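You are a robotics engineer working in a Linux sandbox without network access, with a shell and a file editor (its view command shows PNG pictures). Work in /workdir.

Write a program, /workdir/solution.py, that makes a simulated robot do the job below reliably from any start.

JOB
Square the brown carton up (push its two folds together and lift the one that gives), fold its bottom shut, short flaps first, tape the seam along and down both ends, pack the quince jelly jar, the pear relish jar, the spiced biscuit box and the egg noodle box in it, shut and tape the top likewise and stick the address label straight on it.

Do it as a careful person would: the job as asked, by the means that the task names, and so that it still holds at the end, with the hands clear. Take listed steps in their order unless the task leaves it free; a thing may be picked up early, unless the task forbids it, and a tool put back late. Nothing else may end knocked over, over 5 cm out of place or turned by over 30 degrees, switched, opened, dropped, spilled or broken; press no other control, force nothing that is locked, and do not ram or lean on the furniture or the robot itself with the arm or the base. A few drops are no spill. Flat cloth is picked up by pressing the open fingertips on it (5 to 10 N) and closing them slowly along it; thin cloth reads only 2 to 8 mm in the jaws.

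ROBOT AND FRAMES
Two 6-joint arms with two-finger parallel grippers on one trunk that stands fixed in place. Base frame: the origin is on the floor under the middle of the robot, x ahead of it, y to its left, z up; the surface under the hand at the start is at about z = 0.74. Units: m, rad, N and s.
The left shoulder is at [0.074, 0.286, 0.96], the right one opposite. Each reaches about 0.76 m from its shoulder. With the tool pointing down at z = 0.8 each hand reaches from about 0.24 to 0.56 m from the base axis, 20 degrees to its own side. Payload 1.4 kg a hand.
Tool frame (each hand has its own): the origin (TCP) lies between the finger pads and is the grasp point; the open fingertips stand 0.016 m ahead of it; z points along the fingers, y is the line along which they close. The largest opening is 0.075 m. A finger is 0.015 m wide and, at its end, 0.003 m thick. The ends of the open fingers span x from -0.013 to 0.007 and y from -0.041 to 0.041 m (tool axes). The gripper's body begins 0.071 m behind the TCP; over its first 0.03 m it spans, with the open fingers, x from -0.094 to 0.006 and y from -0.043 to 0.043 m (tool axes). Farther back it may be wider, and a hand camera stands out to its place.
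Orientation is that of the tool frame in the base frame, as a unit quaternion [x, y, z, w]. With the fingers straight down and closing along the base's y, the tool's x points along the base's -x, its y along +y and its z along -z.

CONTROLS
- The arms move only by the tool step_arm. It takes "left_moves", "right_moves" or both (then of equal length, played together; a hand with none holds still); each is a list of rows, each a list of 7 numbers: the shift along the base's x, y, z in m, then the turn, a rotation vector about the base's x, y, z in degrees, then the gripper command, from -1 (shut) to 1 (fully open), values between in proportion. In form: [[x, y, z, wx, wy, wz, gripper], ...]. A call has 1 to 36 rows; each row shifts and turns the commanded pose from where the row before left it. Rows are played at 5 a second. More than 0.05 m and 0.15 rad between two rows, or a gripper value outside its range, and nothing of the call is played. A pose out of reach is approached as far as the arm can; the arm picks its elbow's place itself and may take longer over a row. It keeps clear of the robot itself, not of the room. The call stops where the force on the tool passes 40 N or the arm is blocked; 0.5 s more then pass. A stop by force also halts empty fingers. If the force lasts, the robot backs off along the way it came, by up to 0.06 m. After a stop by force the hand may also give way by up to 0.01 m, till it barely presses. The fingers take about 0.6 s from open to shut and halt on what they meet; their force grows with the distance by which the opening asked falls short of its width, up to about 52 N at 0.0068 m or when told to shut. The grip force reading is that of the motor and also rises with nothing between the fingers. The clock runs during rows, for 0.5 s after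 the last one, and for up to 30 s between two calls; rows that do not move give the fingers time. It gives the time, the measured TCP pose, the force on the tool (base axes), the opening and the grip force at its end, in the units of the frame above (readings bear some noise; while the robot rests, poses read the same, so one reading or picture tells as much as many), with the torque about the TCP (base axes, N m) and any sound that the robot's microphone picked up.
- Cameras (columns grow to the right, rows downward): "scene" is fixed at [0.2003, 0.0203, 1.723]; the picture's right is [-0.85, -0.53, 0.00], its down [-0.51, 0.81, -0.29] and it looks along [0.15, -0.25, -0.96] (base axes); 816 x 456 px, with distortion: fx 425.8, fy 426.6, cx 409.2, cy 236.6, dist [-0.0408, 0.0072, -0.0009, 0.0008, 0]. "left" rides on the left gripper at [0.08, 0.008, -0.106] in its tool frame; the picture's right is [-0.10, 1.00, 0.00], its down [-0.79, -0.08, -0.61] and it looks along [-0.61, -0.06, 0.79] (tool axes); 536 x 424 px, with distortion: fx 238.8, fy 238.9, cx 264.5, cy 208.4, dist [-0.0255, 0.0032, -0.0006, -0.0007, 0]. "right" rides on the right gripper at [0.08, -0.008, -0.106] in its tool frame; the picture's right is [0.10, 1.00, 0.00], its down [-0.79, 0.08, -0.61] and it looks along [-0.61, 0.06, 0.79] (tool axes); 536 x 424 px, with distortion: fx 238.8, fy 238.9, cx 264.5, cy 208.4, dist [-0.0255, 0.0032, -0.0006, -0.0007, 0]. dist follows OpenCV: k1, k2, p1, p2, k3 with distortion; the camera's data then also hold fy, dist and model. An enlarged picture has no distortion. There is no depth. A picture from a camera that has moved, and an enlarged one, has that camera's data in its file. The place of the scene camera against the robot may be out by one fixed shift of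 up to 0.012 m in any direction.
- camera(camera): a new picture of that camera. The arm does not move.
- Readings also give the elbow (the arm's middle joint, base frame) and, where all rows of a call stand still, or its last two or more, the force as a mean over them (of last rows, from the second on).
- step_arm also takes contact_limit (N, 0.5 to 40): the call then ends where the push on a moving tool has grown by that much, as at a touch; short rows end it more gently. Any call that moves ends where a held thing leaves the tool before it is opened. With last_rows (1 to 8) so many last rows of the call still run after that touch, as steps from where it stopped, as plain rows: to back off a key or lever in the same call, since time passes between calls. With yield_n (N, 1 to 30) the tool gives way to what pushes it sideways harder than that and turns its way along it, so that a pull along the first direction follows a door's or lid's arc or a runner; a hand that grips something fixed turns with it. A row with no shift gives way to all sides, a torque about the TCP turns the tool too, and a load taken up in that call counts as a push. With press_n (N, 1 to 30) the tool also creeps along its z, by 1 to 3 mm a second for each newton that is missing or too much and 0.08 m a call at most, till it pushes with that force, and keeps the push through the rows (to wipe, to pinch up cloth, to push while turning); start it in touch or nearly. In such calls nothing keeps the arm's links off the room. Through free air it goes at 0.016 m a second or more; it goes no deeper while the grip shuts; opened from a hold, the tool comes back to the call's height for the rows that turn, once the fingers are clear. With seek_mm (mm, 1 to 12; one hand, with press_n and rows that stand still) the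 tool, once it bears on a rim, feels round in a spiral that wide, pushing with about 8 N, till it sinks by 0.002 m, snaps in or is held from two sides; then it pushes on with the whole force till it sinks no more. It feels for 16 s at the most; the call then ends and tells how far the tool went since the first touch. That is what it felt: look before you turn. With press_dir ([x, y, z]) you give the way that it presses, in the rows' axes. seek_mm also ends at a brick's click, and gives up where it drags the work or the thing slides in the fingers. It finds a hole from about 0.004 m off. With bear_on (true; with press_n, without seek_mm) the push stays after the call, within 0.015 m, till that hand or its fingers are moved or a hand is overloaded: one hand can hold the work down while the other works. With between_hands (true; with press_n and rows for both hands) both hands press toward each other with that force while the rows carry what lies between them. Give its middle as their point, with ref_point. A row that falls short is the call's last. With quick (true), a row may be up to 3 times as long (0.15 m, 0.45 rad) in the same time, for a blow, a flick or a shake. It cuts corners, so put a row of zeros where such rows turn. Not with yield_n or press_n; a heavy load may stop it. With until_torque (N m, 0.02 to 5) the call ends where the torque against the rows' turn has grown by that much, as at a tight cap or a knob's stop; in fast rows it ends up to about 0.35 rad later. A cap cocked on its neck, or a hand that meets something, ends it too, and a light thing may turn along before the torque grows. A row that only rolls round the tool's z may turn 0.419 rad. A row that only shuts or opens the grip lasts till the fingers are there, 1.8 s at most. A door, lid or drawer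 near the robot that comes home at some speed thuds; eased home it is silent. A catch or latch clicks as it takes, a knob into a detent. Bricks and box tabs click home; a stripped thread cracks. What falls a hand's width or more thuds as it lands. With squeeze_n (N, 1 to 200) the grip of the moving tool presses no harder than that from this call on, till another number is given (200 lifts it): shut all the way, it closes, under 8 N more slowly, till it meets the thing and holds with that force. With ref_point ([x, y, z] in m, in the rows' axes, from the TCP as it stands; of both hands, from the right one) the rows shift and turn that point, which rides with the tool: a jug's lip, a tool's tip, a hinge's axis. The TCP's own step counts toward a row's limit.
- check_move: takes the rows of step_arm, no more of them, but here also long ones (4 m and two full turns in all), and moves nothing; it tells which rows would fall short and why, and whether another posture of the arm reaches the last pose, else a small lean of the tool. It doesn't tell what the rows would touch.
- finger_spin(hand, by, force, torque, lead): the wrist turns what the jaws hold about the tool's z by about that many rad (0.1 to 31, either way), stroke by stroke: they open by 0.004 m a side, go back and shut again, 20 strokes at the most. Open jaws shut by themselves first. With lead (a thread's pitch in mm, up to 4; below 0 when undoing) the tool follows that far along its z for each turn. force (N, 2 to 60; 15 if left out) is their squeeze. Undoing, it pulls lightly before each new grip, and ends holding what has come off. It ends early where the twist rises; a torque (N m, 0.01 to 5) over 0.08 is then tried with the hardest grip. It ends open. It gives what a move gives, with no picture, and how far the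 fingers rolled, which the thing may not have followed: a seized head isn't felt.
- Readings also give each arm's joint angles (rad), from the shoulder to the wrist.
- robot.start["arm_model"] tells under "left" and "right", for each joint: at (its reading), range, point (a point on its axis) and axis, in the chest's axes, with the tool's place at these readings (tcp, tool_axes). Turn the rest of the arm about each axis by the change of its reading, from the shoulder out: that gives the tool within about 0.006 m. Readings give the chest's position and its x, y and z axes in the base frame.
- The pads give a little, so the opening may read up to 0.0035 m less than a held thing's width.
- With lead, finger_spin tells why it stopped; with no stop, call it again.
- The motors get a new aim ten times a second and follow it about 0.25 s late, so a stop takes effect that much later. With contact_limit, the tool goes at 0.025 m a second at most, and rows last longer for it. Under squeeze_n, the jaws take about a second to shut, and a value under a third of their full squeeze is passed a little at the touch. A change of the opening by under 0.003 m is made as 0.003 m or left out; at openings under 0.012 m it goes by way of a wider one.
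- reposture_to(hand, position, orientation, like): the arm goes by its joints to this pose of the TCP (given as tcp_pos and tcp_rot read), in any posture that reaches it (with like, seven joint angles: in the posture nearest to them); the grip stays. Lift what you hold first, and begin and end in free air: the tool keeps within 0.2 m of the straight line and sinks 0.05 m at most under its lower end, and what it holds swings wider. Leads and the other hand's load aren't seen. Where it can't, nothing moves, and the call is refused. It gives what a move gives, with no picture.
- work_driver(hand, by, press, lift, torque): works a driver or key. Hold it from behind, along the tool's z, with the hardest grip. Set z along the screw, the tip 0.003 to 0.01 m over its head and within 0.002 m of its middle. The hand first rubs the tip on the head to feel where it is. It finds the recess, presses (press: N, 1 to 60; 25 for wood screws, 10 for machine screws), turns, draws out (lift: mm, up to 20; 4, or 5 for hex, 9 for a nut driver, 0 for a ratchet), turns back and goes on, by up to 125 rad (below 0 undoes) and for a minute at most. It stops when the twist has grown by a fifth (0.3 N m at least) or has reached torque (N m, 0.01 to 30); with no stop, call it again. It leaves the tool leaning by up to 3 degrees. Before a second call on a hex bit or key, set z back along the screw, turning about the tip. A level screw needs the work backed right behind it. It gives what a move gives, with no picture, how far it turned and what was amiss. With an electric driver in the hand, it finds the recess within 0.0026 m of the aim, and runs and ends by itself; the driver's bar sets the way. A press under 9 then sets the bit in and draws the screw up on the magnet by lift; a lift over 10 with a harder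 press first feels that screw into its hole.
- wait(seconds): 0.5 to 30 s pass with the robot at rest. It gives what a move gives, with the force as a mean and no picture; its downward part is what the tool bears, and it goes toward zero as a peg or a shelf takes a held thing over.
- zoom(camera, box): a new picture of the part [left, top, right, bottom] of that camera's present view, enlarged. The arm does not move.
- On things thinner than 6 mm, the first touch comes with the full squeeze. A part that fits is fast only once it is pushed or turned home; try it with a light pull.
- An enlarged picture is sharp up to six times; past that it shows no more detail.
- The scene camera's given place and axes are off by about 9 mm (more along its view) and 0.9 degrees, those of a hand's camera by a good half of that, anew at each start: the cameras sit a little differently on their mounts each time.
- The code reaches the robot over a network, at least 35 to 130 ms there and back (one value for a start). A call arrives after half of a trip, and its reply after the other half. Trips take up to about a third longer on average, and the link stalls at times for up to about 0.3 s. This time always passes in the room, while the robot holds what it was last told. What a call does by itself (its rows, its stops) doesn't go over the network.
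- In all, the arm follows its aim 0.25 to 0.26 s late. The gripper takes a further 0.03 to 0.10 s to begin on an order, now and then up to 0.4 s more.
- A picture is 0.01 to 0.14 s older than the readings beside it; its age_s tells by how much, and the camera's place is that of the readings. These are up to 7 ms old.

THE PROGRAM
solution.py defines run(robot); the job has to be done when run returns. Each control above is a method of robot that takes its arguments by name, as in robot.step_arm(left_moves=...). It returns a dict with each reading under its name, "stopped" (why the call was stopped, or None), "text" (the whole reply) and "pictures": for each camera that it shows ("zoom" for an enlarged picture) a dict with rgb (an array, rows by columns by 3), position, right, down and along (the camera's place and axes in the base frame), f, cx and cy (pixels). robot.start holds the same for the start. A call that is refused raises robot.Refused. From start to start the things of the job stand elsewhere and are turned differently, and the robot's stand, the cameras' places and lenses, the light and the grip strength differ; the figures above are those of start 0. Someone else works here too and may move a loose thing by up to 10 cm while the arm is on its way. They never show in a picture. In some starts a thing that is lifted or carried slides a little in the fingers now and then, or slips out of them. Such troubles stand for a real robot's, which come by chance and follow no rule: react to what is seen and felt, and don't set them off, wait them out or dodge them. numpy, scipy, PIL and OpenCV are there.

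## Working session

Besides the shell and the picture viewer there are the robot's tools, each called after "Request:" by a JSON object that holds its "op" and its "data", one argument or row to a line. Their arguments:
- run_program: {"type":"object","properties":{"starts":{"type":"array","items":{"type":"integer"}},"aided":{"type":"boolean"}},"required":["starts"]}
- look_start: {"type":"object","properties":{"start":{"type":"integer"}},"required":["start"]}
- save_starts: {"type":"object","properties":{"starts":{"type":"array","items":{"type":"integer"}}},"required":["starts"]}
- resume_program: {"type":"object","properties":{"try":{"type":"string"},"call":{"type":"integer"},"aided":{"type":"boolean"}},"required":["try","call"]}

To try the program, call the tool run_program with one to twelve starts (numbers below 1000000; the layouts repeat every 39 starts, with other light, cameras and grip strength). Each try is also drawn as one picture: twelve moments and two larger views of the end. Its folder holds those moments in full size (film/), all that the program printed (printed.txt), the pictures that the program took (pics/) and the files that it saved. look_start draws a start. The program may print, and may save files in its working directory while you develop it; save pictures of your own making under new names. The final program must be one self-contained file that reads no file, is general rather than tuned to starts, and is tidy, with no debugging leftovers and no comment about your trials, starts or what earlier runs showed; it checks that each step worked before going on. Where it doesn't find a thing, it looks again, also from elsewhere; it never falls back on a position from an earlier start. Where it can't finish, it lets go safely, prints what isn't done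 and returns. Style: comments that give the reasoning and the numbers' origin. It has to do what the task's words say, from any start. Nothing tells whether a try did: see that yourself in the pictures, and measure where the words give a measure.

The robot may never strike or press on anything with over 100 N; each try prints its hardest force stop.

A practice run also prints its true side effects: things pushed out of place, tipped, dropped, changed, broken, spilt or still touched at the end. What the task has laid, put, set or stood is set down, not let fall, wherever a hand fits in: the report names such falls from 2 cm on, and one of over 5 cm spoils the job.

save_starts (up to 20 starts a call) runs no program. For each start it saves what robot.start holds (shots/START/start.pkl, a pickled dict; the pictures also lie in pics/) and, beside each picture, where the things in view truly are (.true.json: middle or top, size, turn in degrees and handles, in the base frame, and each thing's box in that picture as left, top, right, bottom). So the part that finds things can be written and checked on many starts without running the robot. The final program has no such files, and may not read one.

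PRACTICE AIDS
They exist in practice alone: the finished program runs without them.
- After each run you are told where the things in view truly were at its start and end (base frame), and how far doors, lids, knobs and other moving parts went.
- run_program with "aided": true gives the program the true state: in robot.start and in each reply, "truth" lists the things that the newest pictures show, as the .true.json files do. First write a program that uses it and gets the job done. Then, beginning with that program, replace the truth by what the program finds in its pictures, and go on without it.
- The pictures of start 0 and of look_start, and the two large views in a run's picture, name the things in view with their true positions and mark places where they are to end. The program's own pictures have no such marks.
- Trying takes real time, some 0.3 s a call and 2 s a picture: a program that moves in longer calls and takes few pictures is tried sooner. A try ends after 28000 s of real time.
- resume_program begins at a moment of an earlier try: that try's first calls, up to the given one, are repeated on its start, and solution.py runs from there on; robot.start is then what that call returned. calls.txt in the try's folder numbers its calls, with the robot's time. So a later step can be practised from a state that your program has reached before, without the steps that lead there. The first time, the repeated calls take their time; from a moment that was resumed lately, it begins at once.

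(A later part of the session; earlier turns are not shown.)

```bash
cd /workdir; cat src/h_square.py src/i_flaps.py
```

```text
# ---------------------------------------------------------------- squaring the carton up
# Flat, the creases hold against more than a hand can push. So the left fold is backed by the
# parts board, the left hand pins the lower layer down, and the right one pushes and lifts.

def lower_wall(carton):
    """The frame on the table under the wall that a lying carton rests on; y points away from the robot."""
    return level(*(carton.flap("near", 0) @ (-DEEP / 2 * Z))[:2], heading(carton.pose.R[:, 0]), TABLE)


def beside_board(shop):
    """Where the lower wall lies with its fold at the board, and room for the left hand before it."""
    edge = shop.board.pose.R[:, 0] * -np.sign(shop.board.pose.R[1, 0])
    wall = level(*(shop.board.pose.p + (0.105 + LONG) * edge)[:2], heading(edge), TABLE)
    wall = wall + wall.R[:, 1] * (max(0.465, shop.front(wall.p[1]) + 0.15) - wall.p[0]) / wall.R[0, 1]
    if shop.card.pose:
        corners = shop.card.pose.inv() @ (wall @ [(x, DEEP / 2 + FLAP, 0) for x in (-LONG, LONG + 2 * WIDE)])
        wall = wall - wall.R[:, 1] * np.clip(corners[:, 0].max() + 0.012, 0, 0.05)
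    return wall


def slide_to_board(shop):
    """Drag the flat carton under a fingertip till its left fold lies along the board."""
    rig, right = shop.rig, shop.right
    for _ in range(7):
        wall, aim = lower_wall(shop.carton), beside_board(shop)
        off = aim.inv() @ wall
        askew = heading(off.R[:, 0])
        if abs(askew) < 6 and off.p[0] < 0.014 and abs(off.p[1]) < 0.015:
            return
        # Held toward the corner that trails, it swings round when the other meets the board.
        spot = vec(-0.03, -0.035 * np.sign(askew), 0.011)
        start, end = wall @ spot, aim @ (spot - 0.012 * X)
        options = []
        for R in (lean(bearing(right, start), tilt, roll) for tilt in (5, 15, 25, 35) for roll in range(-90, 91, 45)):
            options.append((R, [(at_point(point, R, foremost(R, -Z)), 0) for point in (start, end, end + 0.1 * Z)]))
        R = shop.choose(right, options)
        low = foremost(R, -Z)
        shop.go(right, at_point(start + 0.04 * Z, R, low), grip=0)
        if shop.carton_moved(right):
            continue
        rig.move(right, at_point(start, R, low), step=0.012)
        rig.move(right, right.target, force=-7 * Z, rows=2)
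        rig.move(right, at_point(end, R, low), force=-7 * Z + 1.5 * unit(end - start), step=0.008)
        rig.move(right, at_point(aim @ spot, R, low), rows=3)
        rig.move(right, right.target + 0.1 * Z)
        shop.carton = shop.carton.but(pose=aim @ wall.inv() @ shop.carton.pose)
        shop.see_carton(right, shift=0.015)
    raise Trouble("the flat carton does not slide to the board")


def overlap(R, ahead):
    """How far closed fingertips that slide on the table reach over the edge of a sheet when they meet it."""
    face = np.array([[x, y, TIP[2]] for x in np.linspace(-0.008, 0.006, 29) for y in np.linspace(-0.003, 0.003, 13)]) @ R.T
    return (face @ ahead).max() - (face @ ahead)[face[:, 2] < face[:, 2].min() + SHEET].max()


def pin_lower_flap(shop):
    """Press the left fingertips on the lower long flap. While the carton is flat, only the 4 mm
    are free by which it juts out under the short flap, and the fingertips are wedged onto these."""
    rig, left, carton = shop.rig, shop.left, shop.carton
    wall = lower_wall(carton)
    flat, ahead = carton.skew > 70, wall.R[:, 1]
    edge = wall @ (vec(0.02, -DEEP / 2 - FLAP, 0) if flat else vec(0.035, 0.012 - DEEP / 2 - FLAP, SHEET))
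    swept = [shape for skew in (70, 45, 20, 0) for shape in (carton.resting(skew).leaf(side) for side in ("left", "far"))]
    options = []
    for azimuth in range(-60, 11, 10):
        for R in (lean(heading(ahead) + azimuth, tilt, roll) for tilt in range(25, 61, 5) for roll in range(-180, 180, 5 if flat else 30)):
            if 0.002 < overlap(R, ahead) < 0.0036 or not flat:
                low = foremost(R, -Z)
                contact = edge - ahead * ((R @ (foremost(R, ahead) - low)) @ ahead - overlap(R, ahead))
                pose = at_point(contact, R, low)
                options.append(((pose, low), [(pose, 0, *swept), (pose - 0.014 * ahead, 0)]))
    pose, low = shop.choose(left, options)
    shop.go(left, pose - 0.012 * ahead + 0.025 * Z, grip=0)
    if flat:
        rig.move(left, pose - 0.01 * ahead, step=0.008)
        rig.settle(left)
        rig.play({left: left.line(pose + 0.004 * ahead, rows=5)}, {left: [(low, 1.5 * ahead - 1.5 * Z)]})
    else:
        rig.move(left, pose + 0.006 * Z, pose, step=0.008)
    rig.play({left: [left.goal] * 3}, {left: (low, 3 * ahead - 5 * Z if flat else -8 * Z)})
    return ahead


def push_folds(shop):
    """Push the right fold toward the left one and up, with the pad of a leaning finger."""
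    rig, left, right = shop.rig, shop.left, shop.right
    wall, opened = lower_wall(shop.carton), 90 - shop.carton.skew
    along, ahead = wall.R[:, 0], wall.R[:, 1]

    def fold(angle):
        return wall @ vec(LONG + 2 * WIDE * cos(angle) + SHEET * sin(angle), -0.015,
                          SHEET + 2 * WIDE * sin(angle) - SHEET * cos(angle))

    seat = min(0.016, fold(opened)[2] - TABLE - 0.002)  # the pad reaches so far past the fold
    options = []
    for forward_tilt in (0, 10, 20, 30):
        for side_tilt in (20, 28):
            R = rot(along, forward_tilt) @ axes(-Z * cos(side_tilt) - along * sin(side_tilt), x=-ahead)
            pad = vec(0.006 if forward_tilt else 0, np.sign(R[:, 1] @ along) * WIDEST / 2, TIP[2] - seat)
            options.append(((R, pad), [(at_point(fold(angle) + gap * along, R, pad), WIDEST)
                                       for angle, gap in ((opened, 0.012), (45, 0), (96, 0))]))
    R, pad = shop.choose(right, options, shop.room(shop.gun_board), mate=False)
    shop.go(right, at_point(fold(opened) + 0.012 * along + 0.03 * Z, R, pad), grip=WIDEST)
    rig.move(right, at_point(fold(opened) + 0.012 * along, R, pad), step=0.01)
    rig.settle(right)
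    first = 4 if opened < 8 else 1
    rig.play({right: right.line(at_point(fold(opened) - 0.003 * along, R, pad), rows=6)},
             {right: (pad, -first * along - 1.5 * (opened < 8) * Z)})
    shop.see_carton(left, skew=2)
    shop.maybe = [shop.carton.resting(skew) for skew in (40, 25, 55, 70, 85)]
    pin_lower_flap(shop)
    start = right.pose @ pad - fold(opened)
    # The creases yield at about 0.4 N m in all; the board slides at 7.5 N.
    angles = np.r_[opened, opened, opened, steps(opened, 40, 3), steps(max(opened, 40), 96, 5)]
    forces = [(pad, -np.interp(angle, (25, 45, 65, 92), (7, 4.8, 3, 1.8)) * along) for angle in angles]
    rig.play({right: [right.solve(at_point(start + fold(angle), R, pad)) for angle in angles]}, {right: forces})
    rig.robot.wait(seconds=6)  # a crease takes a set only by and by
    shop.note("pushed")
    rig.move(right, *(at_point(start + fold(angle) + gap * along, R, pad) for angle, gap in ((75, 0.01), (60, 0.025), (55, 0.05))),
             step=0.012)
    rig.play({left: left.line(left.pose - 0.014 * ahead + 0.01 * Z, left.pose - 0.014 * ahead + 0.04 * Z, step=0.012),
              right: right.line(right.target + 0.08 * Z + 0.03 * along)})


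def open_carton(shop):
    """Open the flat carton so far that it can stand; it springs back by some 40 degrees."""
    for _ in range(4):
        if shop.carton.skew < 48:
            break
        if shop.carton.skew > 75:
            slide_to_board(shop)
        push_folds(shop)
        shop.see_carton(guesses=shop.maybe, skew=6)
        shop.see_carton(shop.right, skew=3)
    if shop.carton.skew > 56:
        raise Trouble("the flat carton does not open")
    shop.park(shop.left)


# ---------------------------------------------------------------- handling the carton by its flaps

TIPPED = 43
SPRUNG = 40  # where a long flap rests that was folded flat and let go
BACK = Pose(-0.045 * Z)  # a hand's way in to a pinch and out of it


def work_place(shop):
    """The frame on the table where the carton stands: between the boards, in both hands' reach."""
    board, x = shop.board.pose, max(0.42, shop.front(-0.18) + 0.095)
    y = board.p[1] + (x - board.p[0]) * board.R[1, 1] / board.R[0, 1]
    return level(x, np.clip(-0.18, y - 0.33, y - 0.26), -90, TABLE)


def pinches(alongs, slants, depth=0.014):
    """Poses of a hand in a flap's frame: so far along the free edge, the fingers slanting by so much toward +x."""
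    return [Pose((along, 0, FLAP - depth), axes(vec(sin(slant), 0, -cos(slant)), y=sign * Y))
            for along in alongs for slant in slants for sign in (1, -1)]


def tipped(carton, angle):
    """A lying carton with its near end raised by an angle, about the far edge that it rests on."""
    edge = carton.pose @ vec(0, 0, -DEEP - (0.002 if carton.floored else FLAP))
    return carton.but(pose=carton.pose.turned(rot(carton.pose.R[:, 0], -angle), vec(*edge[:2], TABLE)))


def take_flap(shop, arm, side, grips, later, tip=0, mate=True):
    """Pinch a flap with the best of the grips; later(carton) lists the states that the hand will follow.

    With tip, the hand comes from so much above, and its lower finger tips the carton up to suit."""
    rig = shop.rig

    def closing(grip, share):
        start, end = (tipped(shop.carton, angle).flap(side) for angle in (share * tip, tip))
        edge = vec(grip.p[0], 0, FLAP)
        return Pose(start @ edge + end.R @ (grip.p - edge + (1 - share) * 0.0004 * tip * Y), end.R @ grip.R)

    for _ in range(4):
        now, width = shop.carton.without(side), 0.036 + 0.0005 * tip
        states = [(state.flap(side), state.without(side)) for state in later(tipped(shop.carton, tip))]
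        grip = shop.choose(arm, [(grip, [(closing(grip, 0), width, *now), (closing(grip, 0) @ BACK, width, *now)]
                                  + [(frame @ grip, 0, *shapes) for frame, shapes in states]) for grip in grips], mate=mate)
        shop.go(arm, closing(grip, 0) @ BACK, grip=width)
        if shop.carton_moved(**{side: 5}):
            continue
        rig.move(arm, closing(grip, 0), step=0.012)
        rig.settle(arm)
        rig.move(arm, *(closing(grip, share) for share in steps(0, 1, 2 / (8 + tip))), grip=0.008)
        rig.move(arm, arm.target, grip=0, rows=4, squeeze_n=25)
        shop.note("pinch")
        if 0.001 < arm.width < 0.006:
            shop.carton, arm.pinch = tipped(shop.carton, tip), (side, grip)
            return grip
        let_go(shop, arm)
        shop.see_carton(arm, shift=0.02, **{side: 10})
    raise Trouble(f"the {arm.name} hand does not get hold of the carton's {side} flap")


def let_go(shop, arm, opening=0.025):
    arm.pinch = None
    shop.rig.move(arm, arm.target, grip=opening, rows=3)
    shop.rig.move(arm, arm.target @ BACK, step=0.012)


def swing(shop, arm, angle, press=3):
    """Turn the pinched flap about its crease, pressing down so that the light carton stays put."""
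    side, grip = arm.pinch
    angles = steps(shop.carton.folds[side], angle, 7)
    shop.rig.move(arm, *(shop.carton.flap(side, each) @ grip for each in angles), force=-press * Z)
    shop.carton = shop.carton.but(**{side: angle})


def leaning(carton, angle):
    """A standing carton leaning toward the robot by an angle, about the near edge that it rests on."""
    edge = carton.flap("near").p
    return carton.but(pose=carton.pose.turned(rot(carton.pose.R[:, 0], angle), vec(*edge[:2], TABLE)))


def stand_up(shop, place):
    """Lift the lying carton by its upper flap, and stand it on a place with that flap up."""
    rig, right = shop.rig, shop.right

    def carried(carton, count=3):
        """The wrist cannot point straight down so far out. So it lands the carton leaning, and bends the flap to right it."""
        end = carton.but(pose=place).resting()
        states = [(carton.but(pose=carton.pose.toward(leaning(end, 16).pose, share)), share) for share in steps(0, 1, 1 / count)]
        return ([state.but(pose=state.pose + (TABLE - state.lowest + 0.025 * sin(180 * share) ** 0.5) * Z) for state, share in states]
                + [leaning(end, angle).but(far=12 - 0.75 * angle) for angle in steps(16, 0, 40 / count)])

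    if not shop.carton.lying:
        return
    shop.maybe = [shop.carton.but(pose=place).resting(), shop.carton]
    middle = -WIDE * sin(shop.carton.skew)  # over its centre of mass, or it would swing in the jaws
    grip = take_flap(shop, right, "far", pinches([middle], range(-40, 41, 10)), carried, TIPPED)
    rig.move(right, *(state.flap("far") @ grip for state in carried(shop.carton, 16)))
    rig.move(right, right.target, force=-1.5 * Z, rows=2)
    shop.carton = shop.maybe[0]
    shop.note("stood")
    rig.move(right, right.target + 0.01 * shop.carton.pose.R[:, 1], grip=0.055, rows=8)
    let_go(shop, right, 0.055)
    if shop.see_carton(shop.left, guesses=shop.maybe, shift=0.012, skew=4, far=5).lying:
        raise Trouble("the carton does not stand")


def take_short(shop, side, skews=()):
    """The right hand pinches a short flap toward its near end, so that it can then bend it and skew the carton."""
    sign = 1 if side == "right" else -1
    grips = pinches([0.04 * sign, 0.03 * sign, 0.02 * sign], range(0, -41 * sign, -10 * sign), 0.012)
    placed_at = shop.carton.but(pose=work_place(shop)).resting() if skews else shop.carton
    return take_flap(shop, shop.right, side, grips, lambda carton: [placed_at.but(skew=skew) for skew in skews]
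                     + [placed_at.but(skew=0, **{side: angle}) for angle in (28, 56)])


def at_work(shop):
    off = work_place(shop).inv() @ shop.carton.pose
    return norm(off.p[:2]) < 0.012 and abs(heading(off.R[:, 0])) < 4


def draw_to_work(shop, skews=(0,)):
    """Draw the standing carton onto the work place by its right flap, which the hand then still holds."""
    right = shop.right
    take_short(shop, "right", skews)
    for _ in range(3):
        if at_work(shop):
            break
        start, end = shop.carton, shop.carton.but(pose=work_place(shop)).resting()
        shop.maybe = [start.but(pose=start.pose.toward(end.pose, share)) for share in (1, 0.5, 0)]
        lag = start.flap("right").inv() @ right.target
        shop.rig.move(right, *(start.but(pose=start.pose.toward(end.pose, share)).flap("right") @ lag
                               for share in steps(0, 1, 0.15)), step=0.012)
        shop.see_carton(guesses=[end], skew=0.01 if end.floored else 3, right=3)


def square_up(shop):
    """Skew the standing carton the other way, till it springs back to square and no farther."""
    rig, left, right = shop.rig, shop.left, shop.right
    skews = (20, 0, -25, -46)
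    draw_to_work(shop, (*skews, -58))
    shop.maybe = [shop.carton.but(skew=skew) for skew in (0, 20, 40, -20)]

    def shear(skew):
        states = [shop.carton.but(skew=each) for each in steps(shop.carton.skew, skew, 6)]
        rig.play({arm: [arm.solve(state.flap(arm.pinch[0]) @ arm.pinch[1]) for state in states] for arm in rig.arms})
        rig.settle(left, right, within=0.003)
        shop.carton = states[-1]

    # The creases yield beyond some 40 degrees, take their set within seconds, and end at 45.
    for seconds in (8, 12, 16, 20):
        if abs(shop.carton.skew) < 3:
            break
        take_flap(shop, left, "near", pinches((0.06, 0.04, 0.02), range(-70, -39, 5), 0.012),
                  lambda carton: [carton.but(skew=skew) for skew in skews], mate=False)
        back = shop.carton.skew < 0
        shear(45 if back else -45)
        rig.move(right, right.target.turned(rot(Z, 0 if back else 12), right.target.p), rows=3)
        shop.note("over")
        rig.robot.wait(seconds=1 if back else seconds)
        shear(0)
        left.pinch = None
        rig.move(left, left.target, grip=0.04, rows=4)
        rig.move(left, left.target + 0.04 * Z, step=0.015)
        shop.park(left)
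        shop.see_carton(left, skew=5)
    if abs(shop.carton.skew) > 6:
        raise Trouble("the carton does not stay square")


def start_folds(shop):
    """Bend the short flaps in between the long ones. Pushed from upright, they would catch on their edges."""
    right = shop.right
    if not right.pinch and not at_work(shop):
        draw_to_work(shop)
    for side in ("right", "left"):
        shop.maybe = [shop.carton, shop.carton.but(**{side: 25})]
        if shop.carton.folds[side] < 12:
            if not right.pinch:
                take_short(shop, side)
            swing(shop, right, 56, 4)
            shop.note("prefold")
            swing(shop, right, 26, 2)
        if right.pinch:
            let_go(shop, right)
        if shop.see_carton(skew=2, **{side: 10}).folds[side] < 10:
            raise Trouble(f"the {side} flap does not stay bent")


def side_pinches(side):
    """The left hand's pinches at the left end of a long flap, from where it can fold it."""
    sign = 1 if side == "far" else -1
    return pinches([-0.082 * sign, -0.075 * sign], [slant * sign for slant in (40, 50, 60, 70, 80)], 0.018)


def on_flap(carton, side, angle, R, at, along, out=0.055, gap=0.0):
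    """The pose with axes R whose point at lies on a flap's outer face, so far along and out from its crease."""
    return at_point(carton.flap(side, angle) @ vec(along, SHEET / 2 + gap, out), R, at)


def over_far_half(carton):
    """The right hand's axes on the flaps: leaning away from the robot, it leaves the near flap room to pass."""
    return carton.pose.R @ axes(vec(0, sin(24), -cos(24)), x=-Y)


def press_shorts(shop):
    """Push both short flaps flat, one against the other, and leave them under the right hand's two fingers."""
    rig, left, right = shop.rig, shop.left, shop.right
    outer = vec(-0.001, -0.038, TIP[2])

    def by_right(angle, gap=0.0):
        # On its way the fingertip slips some 4 mm toward the crease, so it is aimed that much beyond its place.
        return on_flap(shop.carton, "right", angle, over_far_half(shop.carton), outer, -0.02, 0.061, gap)

    def by_left(angle, gap=0.0, key=None):
        azimuth, tilt, roll, along = key or chosen
        R = lean(heading(shop.carton.pose.R[:, 0]) + azimuth, tilt, roll)
        return on_flap(shop.carton, "left", angle, R, foremost(R, -shop.carton.flap("left", angle).R[:, 1]), along, 0.045, gap)

    for _ in range(4):
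        longs = [shop.carton.leaf(side) for side in ("near", "far")]
        keys = itertools.product((-10, 0, 10, 20), (40, 50, 60, 70), (-30, 0, 30), (-0.03, -0.015, 0))
        chosen = shop.choose(left, [(key, [(by_left(angle, gap, key), 0, *longs) for angle, gap in ((25, 0.015), (55, 0), (92, 0))])
                                    for key in keys], mate=[shop.mate(left, by_right(90), WIDEST)])
        shop.go(right, by_right(shop.carton.folds["right"], 0.015), grip=WIDEST)
        shop.go(left, by_left(shop.carton.folds["left"], 0.015), grip=0)
        if not shop.carton_moved(left=5, right=5):
            break
    paths, forces = {}, {}
    for arm, side, by, at, late in ((left, "left", by_left, TIP, 92), (right, "right", by_right, outer, 72)):
        rest = shop.carton.folds[side]
        angles = np.interp(steps(-0.2, 1, 0.06), (0, 0.45, 0.8, 1), (rest - 5, 58, late, 92))
        paths[arm] = [arm.solve(by(angle)) for angle in angles]
        forces[arm] = [(at, -np.interp(angle - rest, (0, 30), (0, 2.5)) * shop.carton.flap(side, angle).R[:, 1]) for angle in angles]
    rig.play(paths, forces)
    shop.note("shorts")
    rig.play({right: [right.goal], left: left.line(left.target + 0.02 * Z, rows=3)}, {right: (TIP, -4.5 * Z)})
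    rig.move(left, left.target + 0.03 * Z - 0.07 * shop.carton.pose.R[:, 0])
    rig.settle(right)
    shop.carton = shop.carton.but(left=90, right=90)
    # Each finger overlaps its flap by 11 mm; a flap that is 5 degrees short of flat bars the long ones.
    off = shop.see_carton(skew=2, left=10, right=10).pose.inv() @ right.tip
    log('OFF', off.round(4))
    if abs(off[0]) > 0.007 or off[2] > 0.007:
        raise Trouble("the short flaps are not flat")


def fold_long(shop, side):
    """Fold a long flap nearly flat by its left end, which the left hand then still holds."""
    left, rest, grips = shop.left, shop.carton.folds[side], side_pinches(side)
    # The farther it is folded, the lower the wrist comes down over the label's feeder.
    options = [(grip, [(shop.carton.flap(side, 75) @ grip, 0, *shop.carton.without(side))]) for grip in grips]
    end = 75 if shop.rank(left, options)[0] > 0.6 else 67
    take_flap(shop, left, side, grips, lambda carton: [carton.but(**{side: angle}) for angle in (40, end)])
    swing(shop, left, max(rest, 36))
    shop.note("part")
    if norm(left.pose.p - left.target.p) > 0.012:
        swing(shop, left, rest, 0)
        let_go(shop, left)
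        raise Trouble(f"a short flap bars the {side} one")
    swing(shop, left, end)
    shop.note("folded")


def fold_shut(shop):
    """Fold both long flaps over the short ones, which they then lock down even where they spring back."""
    rig, left, right = shop.rig, shop.left, shop.right
    if shop.carton.folds["far"] > 20:
        return
    shop.maybe = [shop.carton.but(left=short, right=short, near=near, far=far)
                  for short, near, far in ((SPRUNG, 0, 0), (25, 0, 0), (88, SPRUNG, 0), (88, SPRUNG, SPRUNG), (88, 65, 65))]
    if shop.carton.folds["near"] < 20:
        press_shorts(shop)
    fold_long(shop, "near")
    # The right hand changes from the short flaps to the near one, which now holds them down.
    R = over_far_half(shop.carton)
    nearly, flat = (on_flap(shop.carton, "near", angle, R, foremost(R, -Z), -0.05, 0.045)
                    for angle in (shop.carton.folds["near"] - 2, 90))
    if right.force:
        rig.move(right, right.target + 0.05 * Z, step=0.02)
        rig.move(right, nearly + 0.03 * Z, grip=0)
    else:
        shop.go(right, nearly + 0.03 * Z, grip=0)
    rig.move(right, nearly, force=-2 * Z, step=0.01)
    let_go(shop, left, 0.012)
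    rig.move(right, flat, force=-8 * Z, rows=4)
    shop.carton = shop.carton.but(near=90)
    shop.see_carton(near=5)
    fold_long(shop, "far")
    swing(shop, left, 45, 1)
    let_go(shop, left)
    shop.see_carton(far=10)
    hold_longs(shop)


def sprung_states(carton):
    """The carton with its long flaps flat, and as they may rise when they are not held."""
    return [carton.but(left=90, right=90, near=near, far=far) for near, far in ((90, 90), (70, 70), (45, 45), (90, 50), (50, 90))]


def check_flat(shop, holder):
    shop.see_carton(guesses=sprung_states(shop.carton), near=3, far=3)
    if min(shop.carton.folds.values()) < 80:
        raise Trouble(f"{holder} does not hold the long flaps flat")
    shop.carton = sprung_states(shop.carton)[0]


def hold_longs(shop):
    """Come down on the long flaps with a finger on each, and follow them till they are flat."""
    rig, left, carton = shop.rig, shop.left, shop.carton

    def hand(R, share):
        near, far = (carton.flap(side, share * 90 + (1 - share) * carton.folds[side]) @ vec(0, SHEET / 2, 0.048) for side in ("near", "far"))
        point = vec(*(near + far)[:2] / 2, max(near[2], far[2])) - 0.045 * carton.pose.R[:, 0]
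        return at_point(point, R, vec(0.006, 0, TIP[2])), min(WIDEST, norm((far - near)[:2]) - 0.004)

    R = shop.choose(left, [(R, [(*hand(R, 1), *carton.walls), (hand(R, 0)[0] + 0.035 * Z, WIDEST)])
                           for R in (lean(heading(carton.pose.R[:, 0]), tilt) for tilt in (45, 55, 65, 72))])
    shop.go(left, hand(R, 0)[0] + 0.035 * Z, grip=hand(R, 0)[1] + 0.004 * (carton.folds["near"] > 80))
    rig.settle(left)
    rig.move(left, hand(R, 0)[0], step=0.01)
    rig.move(left, *(hand(R, share)[0] for share in steps(0, 1, 0.12)), grip=hand(R, 1)[1], force=-8 * Z)
    shop.carton = carton.but(near=90, far=90)
    if shop.right.force:
        rig.move(shop.right, shop.right.target @ Pose(-0.08 * Z), step=0.02)
    shop.note("held")
    check_flat(shop, "the left hand")
```

```bash
cd /workdir; cat src/j_tape.py src/m_job.py
```

```text
# ---------------------------------------------------------------- picking up and setting down

def lost_load(arm):
    return arm.load and abs(arm.width - arm.girth) > 0.006


def check_load(arm):
    if lost_load(arm):
        raise Trouble(f"{arm.load.name} has slipped")


def pick_up(shop, arm, thing, grip, width, squeeze, lift):
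    """Take a thing that is so wide by a grip (the tool's pose in its frame); False if it has to be tried anew."""
    rig, opening = shop.rig, min(WIDEST, width + 0.026)
    shop.go(arm, thing.pose @ grip @ Pose(-0.055 * Z), grip=opening)
    if not shop.find(thing, arm):
        return False
    if norm(arm.pose.p - (thing.pose @ grip).p) > 0.07:
        shop.go(arm, thing.pose @ grip @ Pose(-0.055 * Z))
    rig.move(arm, thing.pose @ grip @ Pose(-0.03 * Z), step=0.015)
    rig.settle(arm)
    rig.move(arm, thing.pose @ grip, step=0.01)
    rig.settle(arm)
    # Shut at full speed, a finger that meets the thing first would strike it.
    rig.move(arm, arm.target, grip=width - 0.004, rows=7, squeeze_n=squeeze)
    rig.move(arm, arm.target, grip=0, rows=3)
    shop.note("grip", thing.pose.p)
    if abs(arm.width - width) < 0.006:
        # The jaws centre it and turn it square to them; the hand's other errors stay.
        arm.carry(thing, grip.inv() + (arm.pose.inv() @ (thing.pose @ grip.p)) * (1, 0, 1))
        arm.source, arm.girth, thing.pose = thing.pose, arm.width, None
        rig.move(arm, arm.target, rows=2)
        rig.move(arm, arm.target + lift * Z, step=0.012)
        check_load(arm)
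        return True
    rig.move(arm, arm.target, grip=opening, rows=5)
    rig.move(arm, arm.target @ Pose(-0.055 * Z), step=0.015)
    shop.find(thing, arm)
    return False


def set_down(shop, arm, pose, above=0.05):
    """Lower the held thing onto its place, let that take the weight, and let go."""
    rig, thing, tool = shop.rig, arm.load, pose @ arm.hold.inv()
    shop.go(arm, tool + above * Z)
    check_load(arm)
    rig.settle(arm)
    rig.move(arm, tool + 0.01 * Z, step=0.015)
    rig.move(arm, tool, step=0.004)
    arm.carry(None)
    thing.pose, thing.floor = pose, pose.p[2]
    rig.play({arm: [arm.goal] * 3})
    arm.grip = arm.width - 0.004
    shop.note("down", thing.pose.p)
    rig.move(arm, tool, grip=min(WIDEST, arm.width + 0.024), rows=7)
    rig.move(arm, tool @ Pose(-0.055 * Z), step=0.015)


# ---------------------------------------------------------------- the tape gun
# Only with the tool's x toward the roller can the wrist lean the gun as far as the work needs.
# The wrist does not roll far enough to take it so as it lies, so it is turned on its board first.

HANDLE = 0.024
WORKING = Pose((-0.057, -0.0175, 0.027), axes(-Z, x=X))
TURNING = [Pose((-0.08, -0.0175, 0.027), rot(Y, -tilt) @ axes(-Z, x=-X)) for tilt in (0, 15, 30)]


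def grasp_stations(pose, grip):
    return [(pose @ grip, 0.05), (pose @ grip @ Pose(-0.055 * Z), 0.05), (pose @ grip + 0.03 * Z, 0.05)]


def shift_gun(shop, places, then=()):
    """Lay the gun on the best of the places, where the grips then will be within reach."""
    right, gun = shop.right, shop.gun
    grip, place = shop.choose(right, [((grip, place), grasp_stations(gun.pose, grip) + [station for each in (grip, *then)
                                                                                      for station in grasp_stations(place, each)])
                                      for grip in TURNING for place in places], shop.all(gun, shop.gun_board))
    if not pick_up(shop, right, gun, grip, HANDLE, 200, 0.025):
        return False
    set_down(shop, right, place, 0.025)
    return True


def take_gun(shop):
    right, gun, board = shop.right, shop.gun, shop.gun_board.pose
    if right.load:
        return
    shop.find(gun, right)
    shop.gun_home = shop.gun_home or gun.pose
    for _ in range(6):
        if gun.floor < BOARD or min(right.room(inverse(1, pose)) for pose, _ in grasp_stations(gun.pose, WORKING)) < 0.05:
            shift_gun(shop, [level(*(board @ (along * Y))[:2], yaw, BOARD) @ Pose(-vec(*HUB, 0))
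                             for yaw in range(20, 76, 5) for along in (-0.06, -0.03, 0, 0.03, 0.06)], [WORKING])
        elif pick_up(shop, right, gun, WORKING, HANDLE, 200, 0.07):
            return
    raise Trouble("the right hand does not get hold of the tape gun")


def lay_gun_down(shop):
    if shop.right.load:
        set_down(shop, shop.right, shop.right.source)


def return_gun(shop):
    for _ in range(4):
        shop.find(shop.gun, shop.right)
        off = shop.gun_home.inv() @ shop.gun.pose
        if norm(off.p) < 0.02 and abs(heading(off.R[:, 0])) < 12:
            return
        shift_gun(shop, [shop.gun_home])
    raise Trouble("the tape gun is not back in its place")


# ---------------------------------------------------------------- taping
# A station of the roller is its x and z in the rim's frame, how far the gun leans from level
# toward the right, and the force along x and z. Tape sticks where the roller presses with 3 N
# or more; it rips as it comes off the roll, and snaps on the blade as the gun is lifted away.

ON_TOP, ON_END = SHEET / 2 + 0.01, LONG + SHEET + 0.01
TOP_LEAN, END_LEAN = 60, 125


def gun_hand(shop, x, z, tilt):
    return shop.carton.pose @ Pose((x, 0, z), rot(Y, tilt) @ rot(X, 90)) @ Pose(-ROLLER) @ shop.right.hold.inv()


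def roll(shop, *stations):
    """Take the roller from the first station through the others; True if tape came off."""
    right, rows = shop.right, []
    for start, end in zip(np.array(stations), np.array(stations[1:])):
        count = max(2, (np.abs(end - start) / (0.008, 0.008, 5, 2, 2)).max())
        rows += [start + share * (end - start) for share in steps(0, 1, 1 / count)]
    shop.rig.play({right: [right.solve(gun_hand(shop, *row[:3])) for row in rows]},
                  {right: [(right.hold @ ROLLER, shop.carton.pose.R @ vec(row[3], 0, row[4])) for row in rows]})
    log('ROLL', np.round(stations[-1], 3), (shop.carton.pose.inv() @ (right.pose @ right.hold @ ROLLER)).round(3), (right.felt(right.hold @ ROLLER) @ shop.carton.pose.R).round(1))
    return "rip" in shop.rig.heard


def bring_gun(shop, x, z, tilt):
    """Hold the roller at a station, and look again at both the gun and the carton."""
    shop.go(shop.right, gun_hand(shop, x, z, tilt))
    check_load(shop.right)
    shop.see_held(shop.right)
    shop.see_carton()
    shop.rig.move(shop.right, gun_hand(shop, x, z, tilt), rows=2)
    shop.rig.settle(shop.right)


def cut(shop, x, tilt):
    roll(shop, (x, ON_TOP, tilt, 0, -7), (x, ON_TOP, tilt, 0, 0), (x, ON_TOP + 0.02, tilt, 0, 0))
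    shop.rig.move(shop.right, gun_hand(shop, x, 0.08, tilt), gun_hand(shop, x + 0.12, 0.11, tilt))


def tape_seam(shop):
    """Roll tape along the seam; the left hand makes way once the roller holds the flaps down."""
    rig, left = shop.rig, shop.left
    start, end = LONG - 0.006, 0.006 - LONG
    shop.maybe = sprung_states(shop.carton)
    take_gun(shop)
    if not left.force:
        hold_longs(shop)
    bring_gun(shop, start, ON_TOP + 0.02, TOP_LEAN)
    roll(shop, (start, ON_TOP + 0.02, TOP_LEAN, 0, 0), (start, ON_TOP, TOP_LEAN, 0, 0), (start, ON_TOP, TOP_LEAN, 0, -8),
         (0.04, ON_TOP, TOP_LEAN, 0, -8))
    rig.move(left, left.target, force=-2 * Z, rows=3)
    rig.move(left, left.target + 0.015 * Z, left.target + 0.03 * Z - 0.12 * shop.carton.pose.R[:, 0], rows=3)
    shop.park(left)
    taped = roll(shop, (0.04, ON_TOP, TOP_LEAN, 0, -8), (end, ON_TOP, TOP_LEAN - 15, 0, -7))
    cut(shop, end, TOP_LEAN - 15)
    shop.go(shop.right, gun_hand(shop, ON_END + 0.04, 0.03, END_LEAN))
    shop.note("seam")
    if not taped:
        raise Trouble("no tape came off along the seam")
    shop.face(left, shop.carton.pose @ (-LONG / 2 * X), 0.16)
    check_flat(shop, "the tape")


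def brace(shop):
    """Straddle the upper left edge: one finger holds the carton down, the other backs its end wall."""
    rig, left, rim = shop.rig, shop.left, shop.carton.pose
    options = []
    for tilt in (35, 45, 55, 62):
        for sign in (1, -1):
            for askew in (0, 10, 20):
                R = rot(Z, askew) @ axes(X * sin(tilt) - Z * cos(tilt), x=sign * Y)
                pose = rim @ at_point(vec(0.02 * cos(tilt) - LONG - SHEET, 0, SHEET / 2 - 0.02 * sin(tilt)), R, TIP)
                options.append((pose, [(pose, 0.04, *shop.carton.shapes), (pose @ BACK, 0.04)]))
    pose = shop.choose(left, options)
    shop.go(left, pose @ BACK, grip=0.04)
    if shop.carton_moved():
        return brace(shop)
    rig.move(left, pose + 0.008 * Z - 0.008 * rim.R[:, 0], step=0.012)
    rig.settle(left)
    rig.move(left, pose - 0.003 * rim.R[:, 0], force=-2 * Z, rows=4)
    rig.move(left, pose, force=-7 * Z + 1.5 * rim.R[:, 0], rows=4)


def tape_end(shop):
    """Roll tape up the right end wall, and on over the seam's tape."""
    rig, left = shop.rig, shop.left
    low, high, start = -0.048, -0.008, LONG - 0.006
    take_gun(shop)
    shop.go(shop.right, gun_hand(shop, ON_END + 0.04, 0.03, END_LEAN))
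    brace(shop)
    bring_gun(shop, ON_END + 0.015, low, END_LEAN)
    roll(shop, (ON_END + 0.015, low, END_LEAN, 0, 0), (ON_END, low, END_LEAN, -2, 0))
    rig.play({left: [left.goal]}, {left: (TIP, -7 * Z + 3.5 * shop.carton.pose.R[:, 0])})
    taped = [roll(shop, (ON_END, low, END_LEAN, -2, 0), (ON_END, low, END_LEAN, -5.5, 0))]
    taped += [roll(shop, (ON_END, a, END_LEAN, -5.5, 0), (ON_END, b, END_LEAN, -5.5, 0))
              for a, b in itertools.pairwise(np.linspace(low, high, 5))]
    shop.note("wall")
    roll(shop, (ON_END, high, END_LEAN, -5.5, 0), (ON_END, high, END_LEAN, -2, 0))
    rig.play({left: [left.goal]}, {left: (TIP, -7 * Z)})
    roll(shop, (ON_END, high, END_LEAN, -2, 0), (ON_END + 0.008, high, END_LEAN, 0, 0), (ON_END + 0.006, ON_TOP + 0.012, END_LEAN - 15, 0, 0),
         (start, ON_TOP + 0.014, TOP_LEAN, 0, 0))
    shop.see_carton()
    roll(shop, (start, ON_TOP + 0.014, TOP_LEAN, 0, 0), (start, ON_TOP, TOP_LEAN, 0, 0), (start, ON_TOP, TOP_LEAN, 0, -7),
         (0.05, ON_TOP, TOP_LEAN, 0, -7))
    cut(shop, 0.05, TOP_LEAN)
    rig.move(left, left.target, rows=3)
    rig.move(left, left.target @ BACK, step=0.012)
    shop.note("end")
    if sum(taped) < 2:
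        raise Trouble("the tape has not stuck to the end wall")


# ---------------------------------------------------------------- turning the carton with both hands

def choose_both(shop, options, stations):
    """The best option for each hand, where stations(arm, option) lists their stations side by side."""
    left, right = shop.rig.arms
    keys = {right: shop.choose(right, [(key, stations(right, key)) for key in options(right)], mate=False)}
    mates = [shop.mate(left, pose, width) for pose, width, *_ in stations(right, keys[right])]
    return keys | {left: shop.choose(left, [(key, stations(left, key)) for key in options(left)], mate=mates)}


def quarter_turn(shop, goal):
    """Turn the standing carton clockwise to a heading, with a fingertip of each hand on opposite walls."""
    rig, end = shop.rig, level(*work_place(shop).p[:2], goal, shop.carton.pose.p[2])
    deep, wide = (LONG, WIDE) if goal % 180 else (WIDE, LONG)

    def to_go():
        return wrap(heading(shop.carton.pose.R[:, 0]) - goal)

    def state(share):
        return shop.carton.but(pose=shop.carton.pose.toward(end, share))

    def hand(arm, key, share, gap=0.0):
        frame = state(share).pose @ Pose(R=rot(Z, -90 - goal))
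        R = rot(Z, (to_go() * (1 - share) - 90) * key[1]) @ key[0]
        point = frame @ vec(arm.side * (deep + SHEET + gap), arm.side * (0.018 - wide), -0.016)
        return at_point(point, R, foremost(R, -arm.side * frame.R[:, 0]))

    def options(arm):
        return [(lean(arm.side * azimuth, tilt, roll), follows) for azimuth in range(0, 121, 30)
                for tilt in ((30, 45, 60) if arm is shop.left else (2, 8, 15, 25))
                for roll in range(-180, 180, 30) for follows in (0, 0.5, 1)]

    for _ in range(5):
        if to_go() < 8:
            return
        shop.maybe = [state(share) for share in (1, 0.67, 0.33, 0)]
        states = [(share, gap, state(share).shapes) for share, gap in ((0, 0), (1, 0), (0.33, 0), (0.67, 0), (0, 0.015))]
        keys = choose_both(shop, options, lambda arm, key: [(hand(arm, key, share, gap), 0, *shapes) for share, gap, shapes in states])
        shop.go_both(lambda arm: hand(arm, keys[arm], 0, 0.015), 0)
        if shop.carton_moved():
            continue
        rig.settle(*rig.arms)
        rig.play({arm: arm.line(hand(arm, keys[arm], 0), rows=4) + [arm.solve(hand(arm, keys[arm], share)) for share in steps(0, 1, 0.05)]
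                  for arm in rig.arms})
        rig.settle(*rig.arms, within=0.002)
        rig.play({arm: arm.line(hand(arm, keys[arm], 1, 0.015), hand(arm, keys[arm], 1, 0.02) + 0.05 * Z, step=0.015) for arm in rig.arms})
        shop.see_carton(guesses=shop.maybe, shift=0.012)
    raise Trouble("the carton does not turn")


def turn_endwise(shop):
    quarter_turn(shop, 180)


def turn_round(shop):
    quarter_turn(shop, 90)
    shop.carton = shop.carton.but(pose=shop.carton.pose @ Pose(R=rot(Z, 180)))


def lay_over(shop):
    """Clamp the standing carton by its ends, and lay it on its far wall with the open end toward the robot.

    Each hand is open and bears with the pad of its outer finger, as the fingers' backs are slippery.
    They hold it toward the wall that has to come up, so that its own weight helps it over."""
    rig, pivot, place = shop.rig, vec(0, -0.032, -0.045), work_place(shop)

    def state(share):
        R = shop.carton.pose.toward(lying.pose, share).R
        moving = shop.carton.but(pose=at_point((1 - share) * (shop.carton.pose @ pivot) + share * (lying.pose @ pivot), R, pivot))
        return moving.but(pose=moving.pose + (TABLE - moving.lowest + 0.006 * sin(180 * share) ** 0.5) * Z)

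    def hand(arm, key, share, gap=0.0):
        frame, (R, follows) = frames[share], key
        R = frame.R @ rot(X, max(0, 90 * share - follows)) @ R
        pad = vec(0, np.sign(arm.side * R[:, 1] @ frame.R[:, 0]) * WIDEST / 2, TIP[2])
        return at_point(frame @ (pivot + arm.side * (LONG + SHEET + gap) * X), R, pad)

    def both(shares, gap, squeeze, press=0):
        rig.play({arm: arm.line(*(hand(arm, keys[arm], share, gap) for share in shares)) for arm in rig.arms},
                 {arm: (TIP, -arm.side * squeeze * place.R[:, 0] - press * Z) for arm in rig.arms})

    def options(arm):
        # At these slants the inner finger stays 1 cm or more off the near wall.
        return [(rot(X, raised) @ axes(-arm.side * X * cos(slant) - Z * sin(slant), x=sign * Y), follows)
                for slant, raised in ((30, 55), (30, 70), (38, 60), (38, 75), (45, 70), (45, 85)) for sign in (1, -1) for follows in (55, 70)]

    if shop.carton.floored:
        return
    lying = shop.carton.but(pose=place @ Pose(0.075 * Y, rot(X, -90)))
    lying = lying.but(pose=lying.pose + (TABLE - lying.lowest) * Z)
    shop.maybe = [Carton(lying.pose @ Pose(-DEEP * Z, rot(X, 180)), -lying.skew, floored=True), shop.carton]
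    shares = np.linspace(0, 1, 21)
    for _ in range(4):
        frames = {share: state(share).pose for share in shares}
        states = [(share, gap, state(share).shapes) for share, gap in ((0, 0.02), (1, 0.02), *((share, 0) for share in shares[::5]))]
        keys = choose_both(shop, options, lambda arm, key: [(hand(arm, key, share, gap), WIDEST, *shapes) for share, gap, shapes in states])
        shop.go_both(lambda arm: hand(arm, keys[arm], 0, 0.02), WIDEST)
        if not shop.carton_moved():
            break
    rig.settle(*rig.arms)
    for gap in (0.005, 0):
        both([0] * 3, gap, 0)
    both([0] * 4, 0, 6)
    shop.note("clamped")
    for k in range(1, 21, 4):  # in stages, for the carton to follow
        both(shares[k:k + 4], 0, 6)
    both([1] * 3, 0, 6, 1.5)
    shop.note("laid")
    both([1] * 3, 0, 0)
    both([1] * 3, 0.02, 0)
    shop.carton = shop.maybe[0]
    shop.park(shop.left)
    if not shop.see_carton(shop.right, guesses=shop.maybe, shift=0.012).floored:
        raise Trouble("the carton has not gone over")


# ---------------------------------------------------------------- the job
# Every step starts from the state that it finds, so one that breaks off is simply begun again
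# once the hands are clear and the things have been looked at.

def stand_to_fold(shop):
    stand_up(shop, work_place(shop))


def stand_to_pack(shop):
    stand_up(shop, pack_place(shop))


def park_both(shop):
    for arm in shop.rig.arms:
        shop.park(arm)


FOLDING = [start_folds, fold_shut]
TAPING = [tape_seam, tape_end, lay_gun_down, turn_endwise, turn_round, tape_end, lay_gun_down]
JOB = [("find the things", [Shop.survey]),
       ("square the carton up", [open_carton, stand_to_fold, square_up]),
       ("fold its bottom shut", FOLDING),
       ("tape its bottom", TAPING),
       ("turn it over", [lay_over, stand_to_pack]),
       ("pack the goods", [find_goods] + [pack_next] * len(SLOTS)),
       ("fold its top shut", FOLDING),
       ("tape its top", TAPING),
       ("put the tape gun back", [return_gun]),
       ("stick the label on", [take_label, lay_label, press_label]),
       ("take the hands away", [park_both])]
ATTEMPTS = 6


def clear_hands(shop):
    """Stop pressing, let go of flaps, draw both hands back, and put down what they carry."""
    rig = shop.rig
    # The jaws get a second to show if they still hold their load.
    rig.play({arm: [arm.q] * 5 for arm in rig.arms},
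             grips={arm: min(WIDEST, arm.width + 0.014) for arm in rig.arms if not arm.load})
    for arm in rig.arms:
        arm.pinch = None
        if lost_load(arm):
            thing, fell = arm.load, arm.pose @ arm.hold
            thing.pose = level(*fell.p[:2], heading(fell.R[:, 0]), thing.floor)
            arm.carry(None)
            if thing in shop.goods and (np.abs(shop.carton.pose.inv() @ fell.p) < (LONG, WIDE, 9)).all():
                print(f"{thing.name} has fallen into the carton")
                thing.pose = None
    for arm in sorted(rig.arms, key=lambda arm: -arm.pose.p[2]):
        shop.back_off(arm)
    for arm in sorted(rig.arms, key=lambda arm: bool(arm.load)):
        if arm.load and arm.source:
            set_down(shop, arm, arm.source)
        shop.park(arm)


def take_stock(shop):
    """Look at all that a trouble may have changed."""
    if shop.carton:
        free = [arm for arm in shop.rig.arms if not arm.load]
        skew = 0.01 if shop.carton.floored else 5
        shop.see_carton(guesses=shop.maybe, shift=0.015, skew=skew, **dict.fromkeys(SIDES, 6))
        if free:
            shop.face(free[0], shop.carton.pose.p, 0.2)
        shop.see_carton(*free, guesses=[shop.carton, *(guess.but(pose=shop.carton.pose) for guess in shop.maybe
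                                                       if guess.lying == shop.carton.lying)], skew=skew, **dict.fromkeys(SIDES, 6))
        find_goods(shop)
        park_both(shop)


def carry_out(shop, step):
    """Do a step, again if need be; True if it has worked."""
    shop.maybe = []
    for attempt in range(ATTEMPTS):
        try:
            if attempt:
                clear_hands(shop)
                take_stock(shop)
            step(shop)
            return True
        except (Trouble, shop.rig.robot.Refused) as trouble:
            print(f"{step.__name__}: {trouble}")
            troubled(shop)
    return False


def run(robot):
    shop = Shop(robot)
    for number, (_, job_steps) in enumerate(JOB):
        if not all(carry_out(shop, step) for step in job_steps):
            print("Not done:", "; ".join(name for name, _ in JOB[number:]))
            carry_out(shop, clear_hands)
            return
    print("The job is done.")
```

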